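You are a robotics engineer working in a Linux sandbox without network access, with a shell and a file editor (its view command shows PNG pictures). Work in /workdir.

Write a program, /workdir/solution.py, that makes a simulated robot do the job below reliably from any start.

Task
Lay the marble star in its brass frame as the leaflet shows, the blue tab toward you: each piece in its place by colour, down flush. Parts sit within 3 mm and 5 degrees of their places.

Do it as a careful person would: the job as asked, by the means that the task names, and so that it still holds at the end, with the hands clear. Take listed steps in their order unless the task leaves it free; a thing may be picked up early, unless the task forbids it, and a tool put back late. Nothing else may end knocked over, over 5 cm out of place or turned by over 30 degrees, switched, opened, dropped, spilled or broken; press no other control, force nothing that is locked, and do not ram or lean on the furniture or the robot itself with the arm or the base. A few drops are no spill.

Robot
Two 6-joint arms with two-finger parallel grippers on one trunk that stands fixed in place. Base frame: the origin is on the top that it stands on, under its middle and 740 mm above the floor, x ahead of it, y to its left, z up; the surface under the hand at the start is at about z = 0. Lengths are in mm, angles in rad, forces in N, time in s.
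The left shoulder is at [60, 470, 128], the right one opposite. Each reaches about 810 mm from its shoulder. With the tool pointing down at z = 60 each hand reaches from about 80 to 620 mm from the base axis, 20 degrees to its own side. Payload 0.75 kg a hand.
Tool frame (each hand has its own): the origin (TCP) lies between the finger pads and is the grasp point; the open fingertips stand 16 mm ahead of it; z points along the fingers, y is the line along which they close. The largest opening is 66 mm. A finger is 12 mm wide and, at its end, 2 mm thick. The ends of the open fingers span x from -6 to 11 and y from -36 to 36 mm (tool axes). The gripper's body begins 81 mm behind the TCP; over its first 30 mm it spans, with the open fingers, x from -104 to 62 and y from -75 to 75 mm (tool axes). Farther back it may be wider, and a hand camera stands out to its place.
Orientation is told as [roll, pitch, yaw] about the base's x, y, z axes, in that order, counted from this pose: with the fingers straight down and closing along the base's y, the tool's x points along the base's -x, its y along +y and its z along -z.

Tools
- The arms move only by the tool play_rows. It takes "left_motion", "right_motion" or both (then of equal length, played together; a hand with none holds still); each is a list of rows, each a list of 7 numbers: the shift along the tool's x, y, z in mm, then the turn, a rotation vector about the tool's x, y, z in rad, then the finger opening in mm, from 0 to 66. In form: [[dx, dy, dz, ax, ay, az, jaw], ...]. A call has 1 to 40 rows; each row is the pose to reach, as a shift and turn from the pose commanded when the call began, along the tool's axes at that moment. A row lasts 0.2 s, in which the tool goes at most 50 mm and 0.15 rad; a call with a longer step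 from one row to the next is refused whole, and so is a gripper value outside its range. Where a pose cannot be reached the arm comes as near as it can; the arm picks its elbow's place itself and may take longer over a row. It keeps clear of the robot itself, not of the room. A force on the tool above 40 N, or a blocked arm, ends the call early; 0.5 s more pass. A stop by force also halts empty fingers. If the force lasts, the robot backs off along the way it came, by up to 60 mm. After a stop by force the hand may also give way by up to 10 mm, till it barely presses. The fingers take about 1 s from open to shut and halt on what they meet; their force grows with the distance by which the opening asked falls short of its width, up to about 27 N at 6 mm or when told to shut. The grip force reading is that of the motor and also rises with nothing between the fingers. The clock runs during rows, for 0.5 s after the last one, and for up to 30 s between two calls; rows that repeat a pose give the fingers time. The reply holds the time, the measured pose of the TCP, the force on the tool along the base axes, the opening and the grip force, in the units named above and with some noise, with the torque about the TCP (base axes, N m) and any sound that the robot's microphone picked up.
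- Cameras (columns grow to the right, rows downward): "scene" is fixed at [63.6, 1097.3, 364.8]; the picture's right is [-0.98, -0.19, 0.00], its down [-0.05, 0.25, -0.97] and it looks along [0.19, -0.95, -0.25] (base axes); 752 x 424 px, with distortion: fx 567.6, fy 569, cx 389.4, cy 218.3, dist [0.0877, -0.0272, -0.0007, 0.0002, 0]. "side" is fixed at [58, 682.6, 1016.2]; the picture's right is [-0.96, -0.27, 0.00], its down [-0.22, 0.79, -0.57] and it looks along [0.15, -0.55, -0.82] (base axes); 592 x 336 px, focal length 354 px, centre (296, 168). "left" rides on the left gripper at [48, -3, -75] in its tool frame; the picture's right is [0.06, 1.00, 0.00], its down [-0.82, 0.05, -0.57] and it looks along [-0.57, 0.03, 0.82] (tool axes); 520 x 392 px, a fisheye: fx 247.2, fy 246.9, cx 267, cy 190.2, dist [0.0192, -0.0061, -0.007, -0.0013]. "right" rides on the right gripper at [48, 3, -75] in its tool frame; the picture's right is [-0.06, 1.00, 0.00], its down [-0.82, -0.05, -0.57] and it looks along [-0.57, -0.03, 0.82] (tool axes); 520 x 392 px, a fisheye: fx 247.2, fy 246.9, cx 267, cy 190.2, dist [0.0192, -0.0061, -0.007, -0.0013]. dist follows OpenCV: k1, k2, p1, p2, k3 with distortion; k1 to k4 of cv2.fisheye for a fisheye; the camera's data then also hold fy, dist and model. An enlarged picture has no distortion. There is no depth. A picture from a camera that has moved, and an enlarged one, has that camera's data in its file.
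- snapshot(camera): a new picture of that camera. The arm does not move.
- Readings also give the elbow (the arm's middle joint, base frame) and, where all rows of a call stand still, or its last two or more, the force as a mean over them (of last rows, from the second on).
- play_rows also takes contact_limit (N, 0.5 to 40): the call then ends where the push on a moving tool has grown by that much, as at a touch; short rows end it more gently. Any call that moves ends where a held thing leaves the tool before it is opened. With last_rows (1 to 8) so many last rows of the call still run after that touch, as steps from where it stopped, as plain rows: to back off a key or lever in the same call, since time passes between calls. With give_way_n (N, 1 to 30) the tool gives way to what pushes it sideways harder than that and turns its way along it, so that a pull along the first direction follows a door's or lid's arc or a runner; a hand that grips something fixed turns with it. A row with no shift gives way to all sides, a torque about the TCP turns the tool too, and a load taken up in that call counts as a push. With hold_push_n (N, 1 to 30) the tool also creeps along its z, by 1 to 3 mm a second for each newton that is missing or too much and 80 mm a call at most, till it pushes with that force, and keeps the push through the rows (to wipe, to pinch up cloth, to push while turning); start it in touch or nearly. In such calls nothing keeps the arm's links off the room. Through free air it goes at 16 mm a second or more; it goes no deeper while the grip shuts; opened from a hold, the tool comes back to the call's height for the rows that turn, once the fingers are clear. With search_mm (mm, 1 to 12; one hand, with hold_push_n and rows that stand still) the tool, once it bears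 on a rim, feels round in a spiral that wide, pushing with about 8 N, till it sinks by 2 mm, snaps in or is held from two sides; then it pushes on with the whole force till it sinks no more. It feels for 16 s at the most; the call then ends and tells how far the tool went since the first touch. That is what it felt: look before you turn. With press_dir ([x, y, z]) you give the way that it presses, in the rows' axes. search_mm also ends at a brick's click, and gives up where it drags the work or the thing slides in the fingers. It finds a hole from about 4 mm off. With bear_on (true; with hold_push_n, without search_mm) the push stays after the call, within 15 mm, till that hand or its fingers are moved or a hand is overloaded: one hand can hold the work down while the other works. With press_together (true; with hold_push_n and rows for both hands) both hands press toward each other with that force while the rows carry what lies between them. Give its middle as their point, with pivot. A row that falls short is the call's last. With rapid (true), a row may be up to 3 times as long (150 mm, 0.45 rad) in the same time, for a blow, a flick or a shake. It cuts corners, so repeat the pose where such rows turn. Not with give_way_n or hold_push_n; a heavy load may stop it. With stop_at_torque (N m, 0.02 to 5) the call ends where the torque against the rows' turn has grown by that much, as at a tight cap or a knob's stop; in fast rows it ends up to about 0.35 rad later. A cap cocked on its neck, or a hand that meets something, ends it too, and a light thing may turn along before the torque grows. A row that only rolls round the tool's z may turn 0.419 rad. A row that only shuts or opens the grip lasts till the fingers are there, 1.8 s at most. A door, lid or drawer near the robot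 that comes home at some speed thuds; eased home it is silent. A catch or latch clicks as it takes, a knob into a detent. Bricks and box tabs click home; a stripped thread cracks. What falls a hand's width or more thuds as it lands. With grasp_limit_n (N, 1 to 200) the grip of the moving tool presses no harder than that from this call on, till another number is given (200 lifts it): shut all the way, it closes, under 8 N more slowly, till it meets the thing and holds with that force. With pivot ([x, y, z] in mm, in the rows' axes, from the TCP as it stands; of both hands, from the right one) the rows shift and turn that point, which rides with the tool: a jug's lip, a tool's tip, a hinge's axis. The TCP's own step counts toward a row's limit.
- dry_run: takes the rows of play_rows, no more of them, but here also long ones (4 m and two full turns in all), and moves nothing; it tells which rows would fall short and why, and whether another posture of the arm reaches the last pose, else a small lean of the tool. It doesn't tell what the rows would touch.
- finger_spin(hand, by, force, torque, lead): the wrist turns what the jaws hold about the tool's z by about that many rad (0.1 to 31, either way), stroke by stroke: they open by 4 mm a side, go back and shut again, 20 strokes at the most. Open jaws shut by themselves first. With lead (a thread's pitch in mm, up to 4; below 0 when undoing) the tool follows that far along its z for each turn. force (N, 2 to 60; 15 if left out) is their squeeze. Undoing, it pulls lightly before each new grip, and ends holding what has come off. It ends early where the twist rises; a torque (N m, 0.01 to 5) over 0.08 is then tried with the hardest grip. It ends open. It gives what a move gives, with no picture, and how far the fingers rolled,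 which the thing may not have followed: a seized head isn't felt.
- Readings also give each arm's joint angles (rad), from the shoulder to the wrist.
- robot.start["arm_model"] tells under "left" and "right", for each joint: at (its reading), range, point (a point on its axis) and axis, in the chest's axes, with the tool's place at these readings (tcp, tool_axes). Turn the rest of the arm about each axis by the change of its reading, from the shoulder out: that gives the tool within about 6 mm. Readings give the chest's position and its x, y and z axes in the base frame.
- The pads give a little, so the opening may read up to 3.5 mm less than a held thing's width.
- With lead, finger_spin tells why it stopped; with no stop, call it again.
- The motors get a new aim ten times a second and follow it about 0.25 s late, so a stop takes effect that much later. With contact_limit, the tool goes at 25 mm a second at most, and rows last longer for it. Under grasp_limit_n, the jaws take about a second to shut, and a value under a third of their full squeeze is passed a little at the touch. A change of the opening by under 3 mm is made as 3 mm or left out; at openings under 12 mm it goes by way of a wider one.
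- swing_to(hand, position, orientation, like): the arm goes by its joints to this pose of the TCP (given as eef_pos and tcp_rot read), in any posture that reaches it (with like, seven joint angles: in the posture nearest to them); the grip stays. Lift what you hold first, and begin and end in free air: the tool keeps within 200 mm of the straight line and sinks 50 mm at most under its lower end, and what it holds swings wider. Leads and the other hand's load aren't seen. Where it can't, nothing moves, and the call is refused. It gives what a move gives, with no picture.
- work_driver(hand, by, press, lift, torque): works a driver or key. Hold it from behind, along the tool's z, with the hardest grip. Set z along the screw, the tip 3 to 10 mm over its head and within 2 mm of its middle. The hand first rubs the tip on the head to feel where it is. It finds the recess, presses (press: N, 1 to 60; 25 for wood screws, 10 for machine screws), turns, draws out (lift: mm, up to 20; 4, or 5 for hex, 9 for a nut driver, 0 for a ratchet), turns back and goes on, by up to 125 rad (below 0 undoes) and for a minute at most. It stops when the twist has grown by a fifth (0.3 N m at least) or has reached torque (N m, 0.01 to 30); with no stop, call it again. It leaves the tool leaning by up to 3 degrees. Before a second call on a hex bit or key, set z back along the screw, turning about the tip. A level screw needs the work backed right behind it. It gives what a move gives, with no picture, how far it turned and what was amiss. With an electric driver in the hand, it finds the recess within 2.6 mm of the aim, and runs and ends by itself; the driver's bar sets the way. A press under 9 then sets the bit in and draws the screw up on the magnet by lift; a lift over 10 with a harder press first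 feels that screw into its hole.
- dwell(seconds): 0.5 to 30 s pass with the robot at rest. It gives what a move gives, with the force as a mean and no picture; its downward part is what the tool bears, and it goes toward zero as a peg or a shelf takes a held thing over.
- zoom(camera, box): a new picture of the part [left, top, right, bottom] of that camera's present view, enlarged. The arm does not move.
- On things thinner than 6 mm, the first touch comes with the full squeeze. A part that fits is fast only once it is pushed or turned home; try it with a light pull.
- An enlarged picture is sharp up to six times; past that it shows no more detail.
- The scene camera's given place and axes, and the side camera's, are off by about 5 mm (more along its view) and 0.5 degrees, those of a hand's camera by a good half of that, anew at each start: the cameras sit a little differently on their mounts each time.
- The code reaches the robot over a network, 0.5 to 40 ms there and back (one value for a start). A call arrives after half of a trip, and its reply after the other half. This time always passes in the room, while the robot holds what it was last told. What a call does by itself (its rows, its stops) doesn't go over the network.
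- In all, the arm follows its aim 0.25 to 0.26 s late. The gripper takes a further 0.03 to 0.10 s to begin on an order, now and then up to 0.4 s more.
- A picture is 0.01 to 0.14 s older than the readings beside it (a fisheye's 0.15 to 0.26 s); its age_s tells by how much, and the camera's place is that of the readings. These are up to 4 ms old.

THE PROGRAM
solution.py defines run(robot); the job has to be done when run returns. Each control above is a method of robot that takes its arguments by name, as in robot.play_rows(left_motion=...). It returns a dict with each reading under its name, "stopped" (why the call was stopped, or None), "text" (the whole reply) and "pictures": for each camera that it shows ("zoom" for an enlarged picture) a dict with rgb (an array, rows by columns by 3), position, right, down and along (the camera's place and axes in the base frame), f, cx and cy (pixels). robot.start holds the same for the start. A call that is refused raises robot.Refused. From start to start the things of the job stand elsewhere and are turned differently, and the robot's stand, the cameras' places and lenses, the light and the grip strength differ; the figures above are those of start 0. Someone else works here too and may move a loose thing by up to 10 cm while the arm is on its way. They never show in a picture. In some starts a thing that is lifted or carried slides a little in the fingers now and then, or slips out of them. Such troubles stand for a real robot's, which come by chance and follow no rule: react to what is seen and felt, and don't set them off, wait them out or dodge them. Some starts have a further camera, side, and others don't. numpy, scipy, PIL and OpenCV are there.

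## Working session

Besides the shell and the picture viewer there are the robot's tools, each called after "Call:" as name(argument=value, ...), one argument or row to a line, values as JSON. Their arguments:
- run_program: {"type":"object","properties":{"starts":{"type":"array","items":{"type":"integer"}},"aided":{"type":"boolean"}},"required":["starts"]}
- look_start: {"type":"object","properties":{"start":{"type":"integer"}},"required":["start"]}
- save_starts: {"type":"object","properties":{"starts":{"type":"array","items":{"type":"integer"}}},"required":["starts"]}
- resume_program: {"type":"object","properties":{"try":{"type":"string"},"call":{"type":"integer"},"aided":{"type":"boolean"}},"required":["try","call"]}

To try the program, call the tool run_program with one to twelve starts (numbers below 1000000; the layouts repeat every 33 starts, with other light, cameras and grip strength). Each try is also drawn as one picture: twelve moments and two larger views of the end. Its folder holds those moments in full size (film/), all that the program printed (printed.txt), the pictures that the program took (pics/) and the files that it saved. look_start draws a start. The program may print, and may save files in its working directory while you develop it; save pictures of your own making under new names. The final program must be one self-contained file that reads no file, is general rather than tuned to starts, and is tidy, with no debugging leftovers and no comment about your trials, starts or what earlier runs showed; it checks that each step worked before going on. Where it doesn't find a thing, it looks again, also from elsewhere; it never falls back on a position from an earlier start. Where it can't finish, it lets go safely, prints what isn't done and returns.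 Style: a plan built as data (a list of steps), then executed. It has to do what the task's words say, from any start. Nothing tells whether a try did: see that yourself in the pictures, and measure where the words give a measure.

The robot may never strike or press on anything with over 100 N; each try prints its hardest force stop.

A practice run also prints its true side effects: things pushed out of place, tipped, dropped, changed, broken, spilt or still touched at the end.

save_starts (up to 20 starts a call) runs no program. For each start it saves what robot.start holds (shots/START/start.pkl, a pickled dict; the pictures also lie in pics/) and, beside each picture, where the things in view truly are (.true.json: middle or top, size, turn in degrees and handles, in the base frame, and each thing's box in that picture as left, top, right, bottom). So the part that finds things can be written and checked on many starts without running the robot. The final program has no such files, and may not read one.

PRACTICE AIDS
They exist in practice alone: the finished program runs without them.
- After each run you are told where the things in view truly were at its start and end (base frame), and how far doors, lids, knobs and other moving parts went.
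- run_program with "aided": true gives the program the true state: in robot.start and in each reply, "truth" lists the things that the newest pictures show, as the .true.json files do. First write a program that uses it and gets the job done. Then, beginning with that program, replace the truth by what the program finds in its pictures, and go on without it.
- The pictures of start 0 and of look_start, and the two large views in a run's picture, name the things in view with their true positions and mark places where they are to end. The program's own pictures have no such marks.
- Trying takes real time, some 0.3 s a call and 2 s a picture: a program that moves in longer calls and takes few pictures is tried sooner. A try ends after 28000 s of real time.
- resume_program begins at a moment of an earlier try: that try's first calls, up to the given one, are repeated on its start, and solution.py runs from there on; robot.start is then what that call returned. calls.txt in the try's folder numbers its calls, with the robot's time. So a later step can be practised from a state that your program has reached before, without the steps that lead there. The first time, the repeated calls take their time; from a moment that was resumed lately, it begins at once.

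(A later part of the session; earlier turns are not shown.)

```bash
cd /workdir && wc -l src/*.py && cat src/1_geometry.py src/2_vision.py
```

```text
  149 src/1_geometry.py
  282 src/2_vision.py
  182 src/3_pieces.py
  264 src/4_arm.py
  198 src/5_scene.py
  130 src/6_job.py
 1205 total
"""Lay the marble star in its brass frame as the leaflet shows.

The hand cameras find the frame, the leaflet and the pieces, and calibrate the arms against the frame.
The leaflet gives the plan, a list of steps; each step picks a piece, steers it into its pocket by eye
and checks that it lies flush. Lengths are in mm, angles in rad; poses are 4 x 4 matrices.
"""
from dataclasses import dataclass
from itertools import product

import cv2
import numpy as np
from scipy.ndimage import gaussian_filter
from scipy.optimize import least_squares
from scipy.spatial.transform import Rotation

# ---------------------------------------------------------------- geometry

DOWN = np.diag([-1.0, 1.0, -1.0])      # tool axes with the fingers straight down
UP = np.array([0.0, 0.0, 1.0])


def pose(R=np.eye(3), p=(0, 0, 0)):
    T = np.eye(4)
    T[:3, :3], T[:3, 3] = R, p
    return T


def inverse(T):
    return pose(T[:3, :3].T, -T[:3, :3].T @ T[:3, 3])


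def apply(T, X):
    return np.asarray(X) @ T[:3, :3].T + T[:3, 3]


def turn(w):
    return Rotation.from_rotvec(w).as_matrix()


def screw(x):
    """The pose given by a shift x[:3] and a rotation vector x[3:]."""
    return pose(turn(x[3:]), x[:3])


def unscrew(T):
    return np.r_[T[:3, 3], Rotation.from_matrix(T[:3, :3]).as_rotvec()]


def flat(x, y, z, yaw=0.0):
    return pose(turn(UP * yaw), (x, y, z))


def raised(T, dz):
    return flat(0, 0, dz) @ T


def yaw_of(T):
    return np.arctan2(T[1, 0], T[0, 0])


def tilt_of(T):
    return np.arccos(min(1.0, abs(T[2, 2])))


def wrap(angle, period=2 * np.pi):
    return (angle + period / 2) % period - period / 2


def unit(v):
    return v / (np.linalg.norm(v, axis=-1, keepdims=True) + 1e-12)


def at_height(xy, z):
    return np.concatenate([xy, np.full(np.shape(xy)[:-1] + (1,), float(z))], -1)


def normals(polygon):
    """Outward normals of the sides of an anticlockwise convex polygon."""
    d = unit(np.roll(polygon, -1, 0) - polygon)
    return np.stack([d[:, 1], -d[:, 0]], 1)


def inset(polygon, margin):
    n = normals(polygon)
    m = np.roll(n, 1, 0)
    return polygon - margin * (n + m) / (1 + (n * m).sum(1, keepdims=True))


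def depth_in(polygon, X):
    """How far points lie inside a convex polygon; below zero outside."""
    n = normals(polygon)
    return ((polygon * n).sum(1) - np.asarray(X)[..., :2] @ n.T).min(-1)


def rhombus(side, angle):
    a, b = side * np.cos(angle / 2), side * np.sin(angle / 2)
    return np.array([[a, 0], [0, b], [-a, 0], [0, -b]])


# ---------------------------------------------------------------- the things of the job

SIDE = 52.0             # side of every cell of the frame, between the middles of its strips
THICK = 18.0            # thickness of a piece
BEVEL = 0.6
STRIP_HALF = 1.0
STRIP_TOP = -4.0        # below the flush level, which is the frame's z = 0
FLUSH_Z = 30.0          # flush level above the table
FRAME_RADIUS = 142.0


@dataclass(eq=False)
class Shape:
    """A piece's outline about the middle of its top face."""
    name: str
    cell: np.ndarray
    period: float

    def __post_init__(self):
        self.outline = inset(self.cell, 1.5)
        self.width = 2 * float(depth_in(self.outline, np.zeros(2)))
        rings = ((BEVEL, 0), (0, -BEVEL), (0, BEVEL - THICK), (BEVEL, -THICK))
        self.corners = np.concatenate([at_height(inset(self.outline, margin), z) for margin, z in rings])


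DIAMOND = Shape("diamond", rhombus(SIDE, np.pi / 4), np.pi)
SQUARE = Shape("square", rhombus(SIDE, np.pi / 2), np.pi / 2)
SHAPES = {"green": DIAMOND, "black": DIAMOND, "yellow": SQUARE, "red": SQUARE}


@dataclass(eq=False)
class Cell:
    """A cell of the frame; the frame's x points away from the blue tab."""
    shape: Shape
    radius: float
    bearing: float
    twist: float = 0.0

    def __post_init__(self):
        self.pose = flat(0, 0, 0, self.bearing) @ flat(self.radius, 0, 0, self.twist)
        self.polygon = apply(self.pose, at_height(self.shape.cell, 0))[:, :2]


EIGHTH = np.pi / 4
POCKETS = ([Cell(DIAMOND, SIDE * np.cos(EIGHTH / 2), (k + 0.5) * EIGHTH) for k in range(8)]
           + [Cell(SQUARE, SIDE * (1 + np.sqrt(0.5)), k * EIGHTH) for k in range(8)])
BORDER = [Cell(DIAMOND, SIDE * (2 * np.cos(EIGHTH / 2) + np.sin(EIGHTH / 2)), (k + 0.5) * EIGHTH, np.pi / 2)
          for k in range(8)]


# ---------------------------------------------------------------- pictures and edge fitting

TIP_Z = 16.0            # fingertips ahead of the TCP
PAD_X = 3.0             # middle of the fingertips along the tool's x
OPEN = 66.0
WOOD = np.array([190.0, 155.0, 110.0])      # the table's colour once the white is balanced


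class View:
    """A picture of a hand's fisheye camera, with the place from which it is believed to be taken."""

    def __init__(self, picture, camera, gains):
        self.picture, self.camera, self.gains = picture, camera, gains
        self.rgb = (picture["rgb"] * gains).astype(np.float32)
        self.focal = np.array([picture["f"], picture.get("fy", picture["f"])])
        self.centre = np.array([picture["cx"], picture["cy"]]) - 0.5
        self.hidden = np.ones(self.rgb.shape[:2], np.uint8)
        self.hidden[2:-2, 2:-2] = 0
        v, u = np.indices(self.hidden.shape)
        self.hidden[np.hypot(u - self.centre[0], v - self.centre[1]) > 1.03 * self.focal[0]] = 1

    def pixels(self, X):
        x, y, z = np.moveaxis(apply(inverse(self.camera), X), -1, 0)
        r = np.hypot(x, y) + 1e-9
        angle = np.minimum(np.arctan2(r, z), 1.5)
        bent = angle * np.polyval([*self.picture["dist"][::-1], 1.0], angle ** 2)
        return np.stack([x, y], -1) * (bent / r)[..., None] * self.focal + self.centre

    def colours(self, uv):
        return sample(self.rgb, uv)

    def shows(self, uv):
        return sample(self.hidden, uv, cv2.INTER_NEAREST, 1) == 0

    def mask(self, corners, grow=0):
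        """The pixels covered by the convex body with these corners."""
        mixed = corners[:, None] + (corners[None] - corners[:, None]) * np.array([0.25, 0.5])[:, None, None, None]
        hull = cv2.convexHull(self.pixels(mixed.reshape(-1, 3)).astype(np.float32))
        mask = cv2.fillConvexPoly(np.zeros_like(self.hidden), np.round(hull * 8).astype(np.int32), 1, shift=3)
        if grow:
            disc = cv2.getStructuringElement(cv2.MORPH_ELLIPSE, (2 * abs(grow) + 1,) * 2)
            mask = cv2.dilate(mask, disc) if grow > 0 else cv2.erode(mask, disc)
        return mask

    def hide_fingers(self, tool, gap):
        for side in (1, -1):
            y = gap / 2
            blade = [[9, y, 16], [-2, y, 16], [9, y + 1, 16], [-17, y, -75], [20, y + 14, -28], [-17, y + 30, -75]]
            knuckle = [[17, y + 10, -20], [24, y + 36, -30], [24, 130, -50], [-17, 130, -75], [-17, y + 10, -75]]
            for part in (blade, knuckle):
                self.hidden |= self.mask(apply(tool, np.array(part) * [1, side, 1]), 3)
        self.hidden[int(0.89 * len(self.hidden)):] = 1


def sample(image, uv, method=cv2.INTER_LINEAR, outside=0):
    """The image's values at an array of pixel positions."""
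    grid = np.asarray(uv, np.float32).reshape(-1, 2)
    padded = np.zeros((len(grid) // 1024 + 1, 1024, 2), np.float32)
    padded.reshape(-1, 2)[:len(grid)] = grid
    values = cv2.remap(image, padded, None, method, borderValue=outside)
    return values.reshape(-1, *image.shape[2:])[:len(grid)].reshape(np.shape(uv)[:-1] + image.shape[2:])


@dataclass
class Edges:
    """Points on a model's visible edges, in the model's axes."""
    points: np.ndarray
    along: np.ndarray
    outward: np.ndarray
    kind: np.ndarray

    def __getitem__(self, keep):
        return Edges(self.points[keep], self.along[keep], self.outward[keep], self.kind[keep])

    def moved(self, T):
        return Edges(apply(T, self.points), self.along @ T[:3, :3].T, self.outward @ T[:3, :3].T, self.kind)

    @staticmethod
    def line(a, b, outward, kind, count, margin):
        points = a + (b - a) * np.linspace(margin, 1 - margin, count)[:, None]
        return Edges(points, np.tile(unit(b - a), (count, 1)), np.tile(outward, (count, 1)), np.full(count, kind))

    @staticmethod
    def join(parts):
        return Edges(*(np.concatenate(column) for column in zip(*(vars(part).values() for part in parts))))


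@dataclass
class Fit:
    pose: np.ndarray
    support: float = 0.0        # share of the visible edge points that lie on edges of the picture
    count: int = 0              # number of those points
    merit: float = -np.inf      # how closely they lie there, less the strain against the prior


def match_edges(view, T, edges, radius, feature):
    """Search across each edge point for the sharpest drop of feature(colour profiles, kinds)."""
    world = apply(T, edges.points)
    uv = view.pixels(world)
    along = unit(view.pixels(world + 0.1 * edges.along @ T[:3, :3].T) - uv)
    across = along[:, ::-1] * [1, -1]
    across *= np.sign(((view.pixels(world + 0.1 * edges.outward @ T[:3, :3].T) - uv) * across).sum(1))[:, None]
    offsets = np.arange(-radius - 1.5, radius + 1.6, 0.5)
    lines = uv[:, None] + offsets[:, None] * across[:, None]
    profiles = np.mean([view.colours(lines + k * along[:, None]) for k in (-1.5, 0, 1.5)], 0)
    values = feature(profiles, edges.kind)
    drop, offsets = values[:, :-4] - values[:, 4:], offsets[2:-2]
    before, here, after = drop[:, :-2], drop[:, 1:-1], drop[:, 2:]
    usable = view.shows(lines[:, 3:-3])
    score = here * ((here >= before) & (here >= after) & usable) * np.exp(-0.5 * (offsets[1:-1] / radius) ** 2)
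    rows, best = np.arange(len(uv)), score.argmax(1)
    a, b, c = before[rows, best], here[rows, best], after[rows, best]
    shift = offsets[best + 1] + 0.25 * (a - c) / np.minimum(a - 2 * b + c, -1e-6)
    visible = view.shows(uv)
    return uv + across * np.clip(shift, -radius, radius)[:, None], across, visible, visible & (score[rows, best] > 5)


def fit_pose(view, T, model, feature, radii, prior, sigmas):
    """Move pose T till the edges model(T) lie on the picture's, held near the prior pose by the sigmas.

    Blur shifts each kind of edge by a fraction of a pixel; these shifts are fitted along with the pose.
    """
    fit = Fit(T)
    for radius in radii:
        edges = model(T)
        found, across, visible, matched = match_edges(view, T, edges, radius, feature)
        if matched.sum() < 8:
            return Fit(T)
        edges, found, across = edges[matched], found[matched], across[matched]
        kinds = (edges.kind[:, None] == np.unique(edges.kind)).astype(float)
        stiffness = np.r_[1 / np.asarray(sigmas, float), np.full(kinds.shape[1], 1 / 0.3)] ** 2
        blur = np.zeros(kinds.shape[1])

        def miss(T):
            return ((view.pixels(apply(T, edges.points)) - found) * across).sum(1) + kinds @ blur

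        for _ in range(4):
            r = miss(T)
            J = np.c_[np.stack([(miss(T @ screw(d)) - r) / 1e-4 for d in 1e-4 * np.eye(6)], 1), kinds]
            weight = 1 / (1 + (r / (0.25 * radius)) ** 2) / (0.4 * radius) ** 2
            H = J.T @ (J * weight[:, None])
            gradient = J.T @ (r * weight) + stiffness * np.r_[unscrew(inverse(prior) @ T), blur]
            change = -np.linalg.solve(H + np.diag(stiffness), gradient)
            T, blur = T @ screw(change[:6]), blur + change[6:]
        count = int((abs(miss(T)) < 0.9).sum())
        strain = stiffness @ np.r_[unscrew(inverse(prior) @ T), blur] ** 2
        fit = Fit(T, count / visible.sum(), count, np.exp(-0.5 * (miss(T) / 0.4) ** 2).sum() - 0.5 * strain)
    return fit


def darkness(profiles, kinds):
    return -profiles.mean(-1)


def fit_fingers(view, tool, gap):
    """The tool's pose as the outlines of its fingertips show it."""
    parts = []
    for side in (1, -1):
        near, far, root, back = np.array([[8.7, 0, 16], [-1.8, 0, 16], [-9.4, 0, -30], [17.3, 10.6, -20]])
        for a, b, outward, count in ((near, far, [0, -1, 0], 6), (far, root, [-0.3, -1, 0], 16),
                                     (near, back, [1, 0, 0], 16)):
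            a, b = ((v + [0, gap / 2, 0]) * [1, side, 1] for v in (a, b))
            parts.append(Edges.line(a, b, np.array(outward) * [1.0, side, 1], 0, count, 1 / count))
    lens = inverse(tool) @ view.camera
    edges = Edges.join(parts).moved(inverse(lens))
    fit = fit_pose(view, view.camera, lambda T: edges, darkness, (14, 10, 6, 4, 2, 2), view.camera,
                   [2, 2, 4, 0.005, 0.005, 0.005])
    fit.pose = fit.pose @ inverse(lens)
    return fit


# ---------------------------------------------------------------- seeing the frame

# Mixes of red, green and blue that are higher inside an edge than outside, by the kind of edge.
EDGE_KINDS = {"strip top": (1, 0, -1), "strip foot": (1, 0, -1), "white": (0, 0, 1),
              "green": (-1.3, 1, 0.5), "black": (-1, -0.3, 0.7), "red": (0.7, -1.5, 0.8), "yellow": (0.6, 0.6, -0.5)}
KIND = {name: number for number, name in enumerate(EDGE_KINDS)}


def frame_feature(profiles, kinds):
    return (profiles * np.array(list(EDGE_KINDS.values()))[kinds][:, None]).sum(-1)


def frame_edges(eye, laid, count=9):
    """The frame's edges that show from the point eye; laid maps the filled pockets to their colours."""
    solids = [(inset(cell.polygon, 0.9), "white") for cell in BORDER]
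    solids += [(inset(cell.polygon, 1.7), colour) for cell, colour in laid.items()]

    def sight_line(X, z):
        return X + (eye - X) * ((z - X[:, 2:]) / (eye[2] - X[:, 2:]))

    walls, tops = [], []
    for cell in POCKETS:
        if cell in laid:
            continue
        hole = inset(cell.polygon, STRIP_HALF)
        for a, b, n in zip(hole, np.roll(hole, -1, 0), at_height(normals(hole), 0)):
            slope = (eye[:2] - a) @ n[:2] / eye[2]
            if 0 < slope < 1.1:
                z, other, kind = STRIP_TOP - 0.3, -THICK, "strip top"
            elif slope < -0.3:
                z, other, kind = -THICK + 0.1, STRIP_TOP, "strip foot"
            else:
                continue
            line = Edges.line(at_height(a, z), at_height(b, z), -n, KIND[kind], count, 0.1)
            walls.append(line[depth_in(hole, sight_line(line.points, other) - 2 * n) > 1.5])
    if walls:
        walls = Edges.join(walls)
        above = sight_line(walls.points, 0)
        tops.append(walls[np.max([depth_in(solid, above) for solid, _ in solids], 0) < -0.7])
    for solid, colour in solids:
        for a, b, n in zip(solid, np.roll(solid, -1, 0), at_height(normals(solid), 0)):
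            if (eye[:2] - a) @ n[:2] < 0.1 * eye[2]:
                tops.append(Edges.line(at_height(a, 0), at_height(b, 0), n, KIND[colour],
                                       count if colour == "white" else count // 2, 0.15))
    return Edges.join(tops)


def fit_frame(view, guess, laid, radii=(6, 4, 2, 2), sigmas=(4, 4, 3, 0.02, 0.02, 0.02)):
    def model(T):
        return frame_edges((inverse(T) @ view.camera)[:3, 3], laid)

    return fit_pose(view, guess, model, frame_feature, radii, guess, sigmas)


class TopView:
    """A picture laid out on the level z, on a grid of the table."""
    STEP = 2.0

    def __init__(self, view, z, low=(-60, -680), high=(780, 680)):
        eye = view.camera[:3, 3]
        reach = 1.5 * (eye[2] - z)
        axes = [np.arange(max(a, middle - reach), min(b, middle + reach), self.STEP)
                for a, b, middle in zip(low, high, eye)]
        self.points = at_height(np.stack(np.meshgrid(*axes, indexing="ij"), -1), z)
        uv = view.pixels(self.points)
        self.rgb = view.colours(uv)
        self.seen = view.shows(uv) & (np.linalg.norm((self.points - eye)[..., :2], axis=-1) < reach)

    @classmethod
    def stencil(cls, polygons, yaw, reach):
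        """The cells of a square patch of the grid that lie in the polygons, turned about its middle."""
        axis = np.arange(-int(reach / cls.STEP), int(reach / cls.STEP) + 1) * cls.STEP
        grid = np.stack(np.meshgrid(axis, axis, indexing="ij"), -1) @ turn(UP * yaw)[:2, :2]
        return np.any([depth_in(polygon, grid) > 0 for polygon in polygons], 0).astype(np.float32)

    @staticmethod
    def mean(values, stencil):
        return cv2.filter2D(values.astype(np.float32), -1, stencil / stencil.sum(), borderType=cv2.BORDER_CONSTANT)


def find_frame(view):
    """Look for the ring of white marble round the grey pockets anywhere on the table."""
    top = TopView(view, FLUSH_Z)
    blue = top.rgb[..., 2] / np.median(top.rgb[top.seen][:, 2])
    light = np.clip(blue - 1, -0.5, 0.6) * top.seen
    border = [cell.polygon for cell in BORDER]
    rest = [cell.polygon for cell in POCKETS]
    best = []
    for yaw in np.linspace(-EIGHTH / 2, EIGHTH / 2, 10, endpoint=False):
        score = top.mean(light, top.stencil(border, yaw, 150)) - top.mean(light, top.stencil(rest, yaw, 150))
        best.append((score.max(), flat(*top.points.reshape(-1, 3)[score.argmax()], yaw)))
    guess = max(best, key=lambda entry: entry[0])[1]
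    fit = fit_frame(view, guess, {}, (8, 6, 5, 4, 3, 2, 2), (15, 15, 15, 0.08, 0.08, 0.08))
    if fit.support < 0.6 or fit.count < 150:
        return None
    tab = at_height(np.stack(np.meshgrid(np.linspace(-152, -138, 5), np.linspace(-18, 18, 9)), -1), -15)

    def blueness(T):
        uv = view.pixels(apply(T, tab))
        return np.mean(view.shows(uv) & (view.colours(uv) @ [-1.3, 0, 1] > 0))

    fit.pose = max((fit.pose @ flat(0, 0, 0, k * EIGHTH) for k in range(8)), key=blueness)
    return fit if blueness(fit.pose) > 0.15 else None


def white_balance(views):
    """Gains that bring the bare table in these views to its usual colour."""
    tops = [TopView(view, 0, (100, -520), (600, 520)) for view in views]
    return views[0].gains * WOOD / np.median(np.concatenate([top.rgb[top.seen] for top in tops]), 0)
```

```bash
cd /workdir && cat src/3_pieces.py src/4_arm.py
```

```text
# ---------------------------------------------------------------- seeing the pieces


TOP_EDGE, FOOT_EDGE = -BEVEL, BEVEL - THICK


def outline_edges(shape, eye, levels=(TOP_EDGE, FOOT_EDGE)):
    """A piece's edges as seen from the point eye; levels picks the edges of the sides that face it."""
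    parts = []
    for a, b, n in zip(shape.outline, np.roll(shape.outline, -1, 0), normals(shape.outline)):
        breadth = THICK * ((eye[:2] - a) @ n) / (eye @ eye)      # the angle under which the side shows
        for z in [TOP_EDGE] if breadth < 0 else [-THICK / 2] if breadth < 0.008 else levels:
            parts.append(Edges.line(at_height(a, z), at_height(b, z), at_height(n, 0), 0, 20, 0.07))
    return Edges.join(parts)


def colour_bins(rgb):
    r, g, b = np.moveaxis(np.log(np.maximum(rgb, 0) + 20), -1, 0)
    features = np.stack([(r + g + b - 9) / 8.5, (r - g + 0.9) / 2.0, (g - b + 0.5) / 2.0], -1)
    return np.clip(features * 32, 0, 31).astype(int)


def likeness(view, inside, outside):
    """A function that tells how much a colour belongs to the pixels inside rather than outside, 0 to 100."""
    def histogram(mask):
        counts = np.zeros((32, 32, 32))
        np.add.at(counts, tuple(colour_bins(view.rgb[(mask > 0) & (view.hidden == 0)]).T), 1)
        return gaussian_filter(counts, (1.5, 0.6, 0.6)) / max(1, counts.sum())

    own, other = histogram(inside), histogram(outside)
    table = 100 * own / (own + other + 2e-4)
    return lambda rgb: table[tuple(np.moveaxis(colour_bins(rgb), -1, 0))]


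def contrast(profiles, kinds):
    half = profiles.shape[1] // 2
    way = unit(profiles[:, :half - 2].mean(1) - profiles[:, half + 3:].mean(1))
    return (profiles * way[:, None]).sum(-1)


def fit_piece(view, shape, guess, sigmas, slack=4.0, axes=None):
    """Fit a piece, starting up to slack mm off: first by its colour, then by its sharp edges.

    A polished side shows the piece's colour or mirrors the surroundings, so both cases are tried.
    The sigmas hold along the given axes, or else along the piece's own.
    """
    axes = guess if axes is None else axes
    piece = inverse(axes) @ guess
    scale = view.focal[0] / np.linalg.norm(view.camera[:3, 3] - guess[:3, 3])

    def model(*levels):
        return lambda T: outline_edges(shape, (inverse(T @ piece) @ view.camera)[:3, 3], levels).moved(piece)

    def attempt(level):
        T = axes
        for reach in (max(4, round(slack * scale)), 3):
            body, rim = apply(T @ piece, shape.corners), reach // 2 + 1
            like = likeness(view, view.mask(apply(T, model(level)(T).points[::3]), -min(rim, round(7 * scale))),
                            view.mask(body, 2 * reach + 4) - view.mask(body, rim))
            T = fit_pose(view, T, model(level), lambda profiles, kinds: like(profiles),
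                         (reach, reach, 0.6 * reach + 1), axes, sigmas).pose
        return fit_pose(view, T, model(TOP_EDGE, FOOT_EDGE), contrast, (2, 1.5), axes, sigmas)

    fit = max(attempt(TOP_EDGE), attempt(FOOT_EDGE), key=lambda fit: fit.merit)
    fit.pose = fit.pose @ piece
    return fit


def colour_tests(rgb):
    """For each colour of marble, where it shows."""
    r, g, b = np.moveaxis(rgb, -1, 0)
    green = (g - r > 0.08 * g + 4) & (g > b + 3)
    return {"green": green,
            "black": (b > 0.76 * r) & (g < 145) & ~green,
            "yellow": (g - b > 0.2 * g + 33) & (r > g - 5) & (r - g < 1.1 * (g - b)),
            "red": (r - g > 0.22 * r + 5) & (g - b < 0.5 * (r - g))}


@dataclass(eq=False)
class Piece:
    colour: str
    pose: np.ndarray
    merit: float = 0.0

    @property
    def shape(self):
        return SHAPES[self.colour]

    @property
    def place(self):
        return apply(self.pose, [0, 0, -THICK / 2])


def match_shape(top, shape, matching, known, least):
    """Level poses at which the shape covers the matching cells of a top view, the best first."""
    inside, outside = np.where(matching, 1, -1) * known, matching * known
    yaws = np.arange(0, shape.period, np.pi / 16)
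    scores = []
    for yaw in yaws:
        ring = top.stencil([inset(shape.outline, -13)], yaw, 70) - top.stencil([inset(shape.outline, -5)], yaw, 70)
        scores.append(top.mean(inside, top.stencil([shape.outline], yaw, 50)) - top.mean(outside, ring))
    score, found = np.max(scores, 0), []
    while score.max() > least:
        cell = np.unravel_index(score.argmax(), score.shape)
        found.append(flat(*top.points[cell], yaws[np.argmax([layer[cell] for layer in scores])]))
        score[np.linalg.norm(top.points - top.points[cell], axis=-1) < 32] = -1
    return found


def coverage(view, piece):
    """The share of the piece's top that shows its colour."""
    spots = np.concatenate([np.linspace(0.15, 0.85, 5)[:, None] * corner for k in np.linspace(0, 1, 4, endpoint=False)
                            for corner in (1 - k) * piece.shape.outline + k * np.roll(piece.shape.outline, 1, 0)])
    uv = view.pixels(apply(piece.pose, at_height(spots, 0)))
    return float(np.mean(colour_tests(view.colours(uv))[piece.colour] & view.shows(uv)))


def find_pieces(view, bare):
    """The pieces that lie flat on the table; bare(points) tells where nothing else stands."""
    top = TopView(view, THICK - 4)
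    known, pieces = top.seen & bare(top.points), []
    for colour, matching in colour_tests(top.rgb).items():
        for guess in match_shape(top, SHAPES[colour], matching, known, 0.45):
            fit = fit_piece(view, SHAPES[colour], raised(guess, 4), [6, 6, 2, 0.01, 0.01, 0.15], 8)
            piece = Piece(colour, fit.pose, fit.merit)
            if fit.support > 0.6 and fit.count > 40 and coverage(view, piece) > 0.55:
                pieces.append(piece)
    return pieces


# ---------------------------------------------------------------- reading the leaflet

SHEET = np.array([[-210.0, 0], [210, 0], [210, 297], [-210, 297]])      # x to the right, y up the sheet
SHEET_LEAN = 0.5
DRAWINGS = np.array([[-150, 192], [-25, 75], [126, 68.5]])      # the three dark ones; the last is from above
DRAWING_SCALE = 0.362
STEP_ICONS = np.array([[-14, 254], [85, 255], [185, 255], [-115, 124]])


def sheet_pose(x, y, yaw):
    return flat(x, y, 5, yaw) @ pose(turn([0, SHEET_LEAN, 0]) @ [[0, 0, -1], [-1, 0, 0], [0, 1, 0]])


def find_leaflet(view, frame):
    """The pose of the leaflet that stands behind the frame: a white sheet with dark drawings."""
    ring = np.stack([np.cos(np.arange(8) * EIGHTH), np.sin(np.arange(8) * EIGHTH)], 1)
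    ink = (DRAWINGS[:, None] + 25 * ring).reshape(-1, 2)
    paper = (DRAWINGS[1:, None] + 66 * ring[[0, 1, 3, 4, 5, 7]]).reshape(-1, 2)
    along = np.linspace(-190, 190, 12)
    foot, table = (np.stack([along, np.full(12, v)], 1) for v in (8, -14))
    shifts = at_height(np.stack(np.meshgrid(np.arange(120, 300, 6), np.arange(-150, 150, 8)), -1).reshape(-1, 2), 0)
    best = []
    for yaw in np.linspace(-0.3, 0.3, 13):
        T = sheet_pose(*frame[:2, 3], yaw)
        score = sum(sign * view.colours(view.pixels(apply(T, at_height(spots, 0)) + shifts[:, None]))[..., 2].mean(1)
                    for spots, sign in ((paper, 1), (ink, -1), (foot, 0.5), (table, -0.5)))
        best.append((score.max(), flat(*shifts[score.argmax()]) @ T))
    guess = max(best, key=lambda entry: entry[0])[1]
    edges = Edges.join([Edges.line(*at_height(np.array([a, b, n]), 0), 0, 40, 0.02)
                        for a, b, n in zip(SHEET, np.roll(SHEET, -1, 0), normals(SHEET))])
    fit = fit_pose(view, guess, lambda T: edges, lambda profiles, kinds: profiles[..., 2], (10, 8, 6, 4, 2, 2), guess,
                   [10, 10, 10, 0.02, 0.04, 0.02])
    return fit.pose if fit.support > 0.6 and fit.count > 50 else None


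def read_leaflet(view, sheet):
    """The colours in the order of the leaflet's steps and the colour of each pocket, or None if unreadable."""
    def colour_at(spot):
        uv = view.pixels(apply(sheet, at_height(spot + np.mgrid[-2:3, -2:3].reshape(2, -1).T, 0)))
        shares = {colour: np.mean(shows & view.shows(uv)) for colour, shows in colour_tests(view.colours(uv)).items()}
        return max(shares, key=shares.get) if max(shares.values()) > 0.5 else None

    pattern = {cell: colour_at(DRAWINGS[2] + DRAWING_SCALE * cell.pose[1::-1, 3] * [-1, 1]) for cell in POCKETS}
    order = [colour_at(spot) for spot in STEP_ICONS]
    unread = [colour for colour in SHAPES if colour not in order]
    if len(unread) == 1:
        order = [colour or unread[0] for colour in order]
    complete = all([c for cell, c in pattern.items() if cell.shape is shape].count(colour) == 4
                   for colour, shape in SHAPES.items())
    return (order, pattern) if complete and set(order) == set(SHAPES) else None


# ---------------------------------------------------------------- the arms

JOINTS = [0, 1, 3, 4, 5, 6]             # the readings hold a seventh joint that does not move
FRICTION = np.array([4.0, 15.0, 8.0, 6.0, 7.0, 5.0]) * 1e-3     # half the dead band of each joint
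SAG = np.array([0.0, 2.2, 2.0, 2.0, 2.0, 0.0]) * 1e-3           # rad per N m of gravity
MAX_REACH = 597.0                       # shoulder to wrist, with the elbow still a little bent


class Chain:
    """An arm's kinematics, from the robot's own model of it."""

    def __init__(self, start, hand):
        model, chest = start["arm_model"][hand], np.array(start["chest position"])
        self.home = np.array(model["at"])[JOINTS]
        self.limits = np.array(model["range"])[JOINTS]
        self.pivots = np.array(model["point"])[JOINTS] + chest
        self.axes = unit(np.array(model["axis"])[JOINTS])
        self.tool = pose(Rotation.from_matrix(np.array(model["tool_axes"]).T).as_matrix(), model["tcp"] + chest)
        self.shoulder = self.pivots[1]
        self.wrist = apply(inverse(self.tool), self.pivots[4])

    def links(self, q):
        """The tool's pose, and each joint's axis and pivot."""
        T, axes, pivots = np.eye(4), np.empty((6, 3)), np.empty((6, 3))
        for j, R in enumerate(turn(self.axes * (q - self.home)[:, None])):
            axes[j], pivots[j] = T[:3, :3] @ self.axes[j], apply(T, self.pivots[j])
            T = T @ pose(R, self.pivots[j] - R @ self.pivots[j])
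        return T @ self.tool, axes, pivots

    def forward(self, q):
        return self.links(q)[0]

    def linearised(self, q, goal):
        """The tool's Jacobian and its way to the goal."""
        T, axes, pivots = self.links(q)
        way = np.r_[goal[:3, 3] - T[:3, 3], unscrew(goal @ inverse(T))[3:]]
        return np.r_[np.cross(axes, T[:3, 3] - pivots).T, axes.T], way

    def solve(self, goal, q):
        for _ in range(40):
            change = np.linalg.lstsq(*self.linearised(q, goal), rcond=None)[0]
            q = q + change * min(1.0, 0.25 / (abs(change).max() + 1e-12))
            if abs(change).max() < 1e-5:
                return q
        return None

    def posture(self, goal):
        """Elbow-up joint angles for a tool that points downward, or None if it is out of reach."""
        out = apply(goal, self.wrist) - self.shoulder
        if not 135 < np.linalg.norm(out) < MAX_REACH + 4:
            return None
        bearing = np.arctan2(out[1], out[0])
        bend = 2 * np.arccos(np.linalg.norm(out) / 606)
        lift = np.pi / 2 - np.arctan2(out[2], np.hypot(*out[:2])) - bend / 2 - 0.197
        roll = wrap(yaw_of(goal @ pose(DOWN)) - bearing)
        return self.solve(goal, np.array([bearing * self.axes[0, 2], lift, bend + 0.197, 0,
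                                          np.pi - lift - bend - 0.197, roll * np.sign(self.axes[5, 2])]))

    def allows(self, q, margin=0.06):
        return q is not None and bool(np.all((q > self.limits[:, 0] + margin) & (q < self.limits[:, 1] - margin)))

    def gravity(self, q, load=0.0):
        """The torque of gravity about each joint in N m, with a load in kg."""
        T, axes, pivots = self.links(q)
        torque = np.zeros(6)
        for mass, centre, carriers in ((0.8, (pivots[1] + pivots[2]) / 2, 2), (0.9, pivots[3], 4),
                                       (0.9, apply(T, [0, 0, -120]), 6), (load, T[:3, 3], 6)):
            torque[:carriers] -= 9.81e-3 * mass * np.cross(axes, centre - pivots)[:carriers, 2]
        return torque


class Mishap(Exception):
    """Something did not go as meant; the step can be tried again."""


class Arm:
    """One arm. Its poses are those of the real tool: the readings, corrected by the calibration."""

    def __init__(self, robot, hand):
        self.robot, self.hand = robot, hand
        self.side = 1 if hand == "left" else -1
        self.chain = Chain(robot.start, hand)
        self.reply = robot.start
        self.stand, self.offsets = np.eye(4), np.zeros(6)
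        self.drift = np.zeros(6)
        self.gains = np.ones(3)
        self.load = 0.0
        self.jaw = OPEN
        self.read_mount = inverse(self.read_pose()) @ picture_pose(robot.start["pictures"][hand])
        self.mount = self.finger_mount = self.read_mount
        self.command = None
        self.q = self.read_joints()

    def read(self, name):
        return np.array(self.reply[f"{self.hand}_{name}"])

    def read_pose(self):
        return pose(Rotation.from_euler("xyz", self.read("tcp_rot")).as_matrix() @ DOWN, self.read("eef_pos"))

    def read_joints(self):
        """The joint angles that best agree with both their coarse readings and the tool's finer one."""
        q = self.read("joint angles")[JOINTS]
        J, way = self.chain.linearised(q, self.read_pose())
        weight = np.array([10, 10, 10, 1500, 1500, 1500])
        return q + np.linalg.lstsq(np.r_[J * weight[:, None], 1500 * np.eye(6)], np.r_[way * weight, np.zeros(6)],
                                   rcond=None)[0]

    @property
    def gap(self):
        return float(self.read("finger_gap"))

    @property
    def tool(self):
        return self.tool_at(self.q)

    def tool_at(self, q):
        return self.stand @ self.chain.forward(q + self.offsets)

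    def joints_for(self, tool):
        q = self.chain.posture(inverse(self.stand) @ tool)
        return None if q is None else q - self.offsets

    def reach_for(self, tool):
        return np.linalg.norm(apply(inverse(self.stand) @ tool, self.chain.wrist) - self.chain.shoulder)

    def reaches(self, tool):
        return self.reach_for(tool) < MAX_REACH and self.chain.allows(self.joints_for(tool))

    def aim_for(self, q):
        """The command that brings the joints to q, apart from friction."""
        return q - SAG * self.chain.gravity(q, self.load) - self.drift

    def look(self):
        picture = self.robot.snapshot(camera=self.hand)["pictures"][self.hand]
        view = View(picture, self.tool @ self.mount, self.gains)
        view.hide_fingers(self.tool, self.gap)
        return view

    def note(self, reply):
        self.reply = reply
        self.q = self.read_joints()

    def take_command(self, lift=0.0):
        """Give the arm a known command, near where it stands."""
        aim = self.chain.forward(self.aim_for(self.q))
        self.command = raised(aim, lift)
        angles = Rotation.from_matrix(self.command[:3, :3] @ DOWN).as_euler("xyz")
        self.note(self.robot.swing_to(hand=self.hand, position=self.command[:3, 3].tolist(),
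                                      orientation=angles.tolist(), like=self.read("joint angles").tolist()))

    def play(self, aims, **options):
        """Command the joint angles one after the other, a row each."""
        poses = []
        for q in aims:
            last = poses[-1] if poses else self.command
            way = unscrew(inverse(last) @ self.chain.forward(q))
            parts = int(max(np.linalg.norm(way[:3]) / 48, np.linalg.norm(way[3:]) / 0.145)) + 1
            poses += [last @ screw(way * (k + 1) / parts) for k in range(parts)]
        while poses:
            rows = []
            for T in poses[:40]:
                row = unscrew(inverse(self.command) @ T)
                if np.linalg.norm(row[3:]) > 2.5:
                    break
                rows.append([*row.tolist(), float(self.jaw)])
            self.note(self.robot.play_rows(**{self.hand + "_motion": rows}, **options))
            self.command, poses = poses[len(rows) - 1], poses[len(rows):]
            if self.reply["stopped"]:
                reason = self.reply["stopped"]
                self.take_command(lift=8)
                raise Mishap(reason)

    def bearing(self, point):
        return np.arctan2(*(point - self.chain.shoulder)[1::-1])

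    def line(self, start, goal, stride=30.0):
        """Tool poses along the straight way to the goal, with the wrist rolling evenly inside its range."""
        def split(T):
            axis = np.cross(-UP, T[:3, 2])
            lean = unit(axis) * tilt_of(T)
            return np.r_[T[:3, 3], lean, wrap(yaw_of(turn(-lean) @ T[:3, :3] @ DOWN) - self.bearing(T[:3, 3]))]

        a, b = split(start), split(goal)
        count = max(1, int(np.ceil(np.linalg.norm(b[:3] - a[:3]) / stride)))
        while True:
            way = [pose(turn(x[3:6]) @ turn(UP * (self.bearing(x[:3]) + x[6])) @ DOWN, x[:3])
                   for x in np.linspace(a, b, count + 1)]
            if max(np.linalg.norm(unscrew(inverse(A) @ B)[3:]) for A, B in zip(way, way[1:])) < 0.11:
                return way[1:]
            count += 1 + count // 4

    def move(self, *tools, stride=30.0):
        """Go through the poses in straight lines, leading each joint by its friction."""
        way = [self.tool]
        for tool in tools:
            way += self.line(way[-1], tool, stride)
        q, lead, aims = self.q, np.zeros(6), []
        for tool in way[1:]:
            last, q = q, self.joints_for(tool)
            if q is None:
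                q = last
            lead = np.clip(lead + 2 * (q - last), -0.8 * FRICTION, 0.8 * FRICTION)
            aims.append(self.aim_for(q) + lead)
        self.play(aims + aims[-1:])

    def settle(self, tool, rows=24, free=True):
        """Come to rest at a pose close by: a dying tremble of the command cancels the joints' friction."""
        q = self.joints_for(tool)
        start, aim = self.aim_for(self.q), self.aim_for(q)
        k = np.arange(rows)[:, None]
        tremble = FRICTION * (1.35 - 0.95 * k / rows) * (-1.0) ** (k // 2)
        self.play([*(start + (aim - start) * np.minimum(1, (k + 1) / (0.4 * rows)) + tremble), aim, aim])
        if free:
            self.drift += 0.3 * np.clip(self.q - q, -0.006, 0.006)

    def grip(self, jaw):
        self.jaw = jaw
        self.play([self.chain.solve(self.command, self.q)] * 2)


def picture_pose(picture):
    axes = np.array([picture["right"], picture["down"], picture["along"]]).T
    return pose(Rotation.from_matrix(axes).as_matrix(), picture["position"])


@dataclass
class Sighting:
    """The frame as a hand's camera saw it."""
    arm: Arm
    q: np.ndarray
    seen: np.ndarray        # the frame's pose in the camera's axes


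def calibrate(sightings):
    """Fit each arm's joint offsets, camera mount and stand so that all sightings show one level frame."""
    arms = list(dict.fromkeys(s.arm for s in sightings))
    first = sightings[0].arm.tool_at(sightings[0].q) @ sightings[0].arm.mount @ sightings[0].seen
    spread = np.repeat([0.015, 0.04, 0.4, 0.004, 3.0, 0.01], 3)

    def unpack(x):
        frame = flat(first[0, 3] + 10 * x[0], first[1, 3] + 10 * x[1], FLUSH_Z, yaw_of(first) + 0.01 * x[2])
        errors = {}
        for arm, v in zip(arms, x[3:].reshape(len(arms), -1) * spread):
            shoulder = flat(*arm.chain.shoulder)
            errors[arm] = v[:6], arm.finger_mount @ screw(v[6:12]), shoulder @ screw(v[12:]) @ inverse(shoulder)
        return frame, errors

    def misfit(x):
        frame, errors = unpack(x)
        misses = [x[3:]]
        for s in sightings:
            offsets, mount, stand = errors[s.arm]
            tool = stand @ s.arm.chain.forward(s.q + offsets)
            misses.append(unscrew(inverse(tool) @ frame @ inverse(mount @ s.seen)) / np.repeat([0.35, 0.002], 3))
        return np.concatenate(misses)

    x = least_squares(misfit, np.zeros(3 + len(spread) * len(arms)), method="lm").x
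    x = least_squares(misfit, x, loss="soft_l1", f_scale=2, max_nfev=10).x
    frame, errors = unpack(x)
    for arm in arms:
        arm.offsets, arm.mount, arm.stand = errors[arm]
    return frame, misfit(x)[len(x) - 3:].reshape(-1, 6)
```

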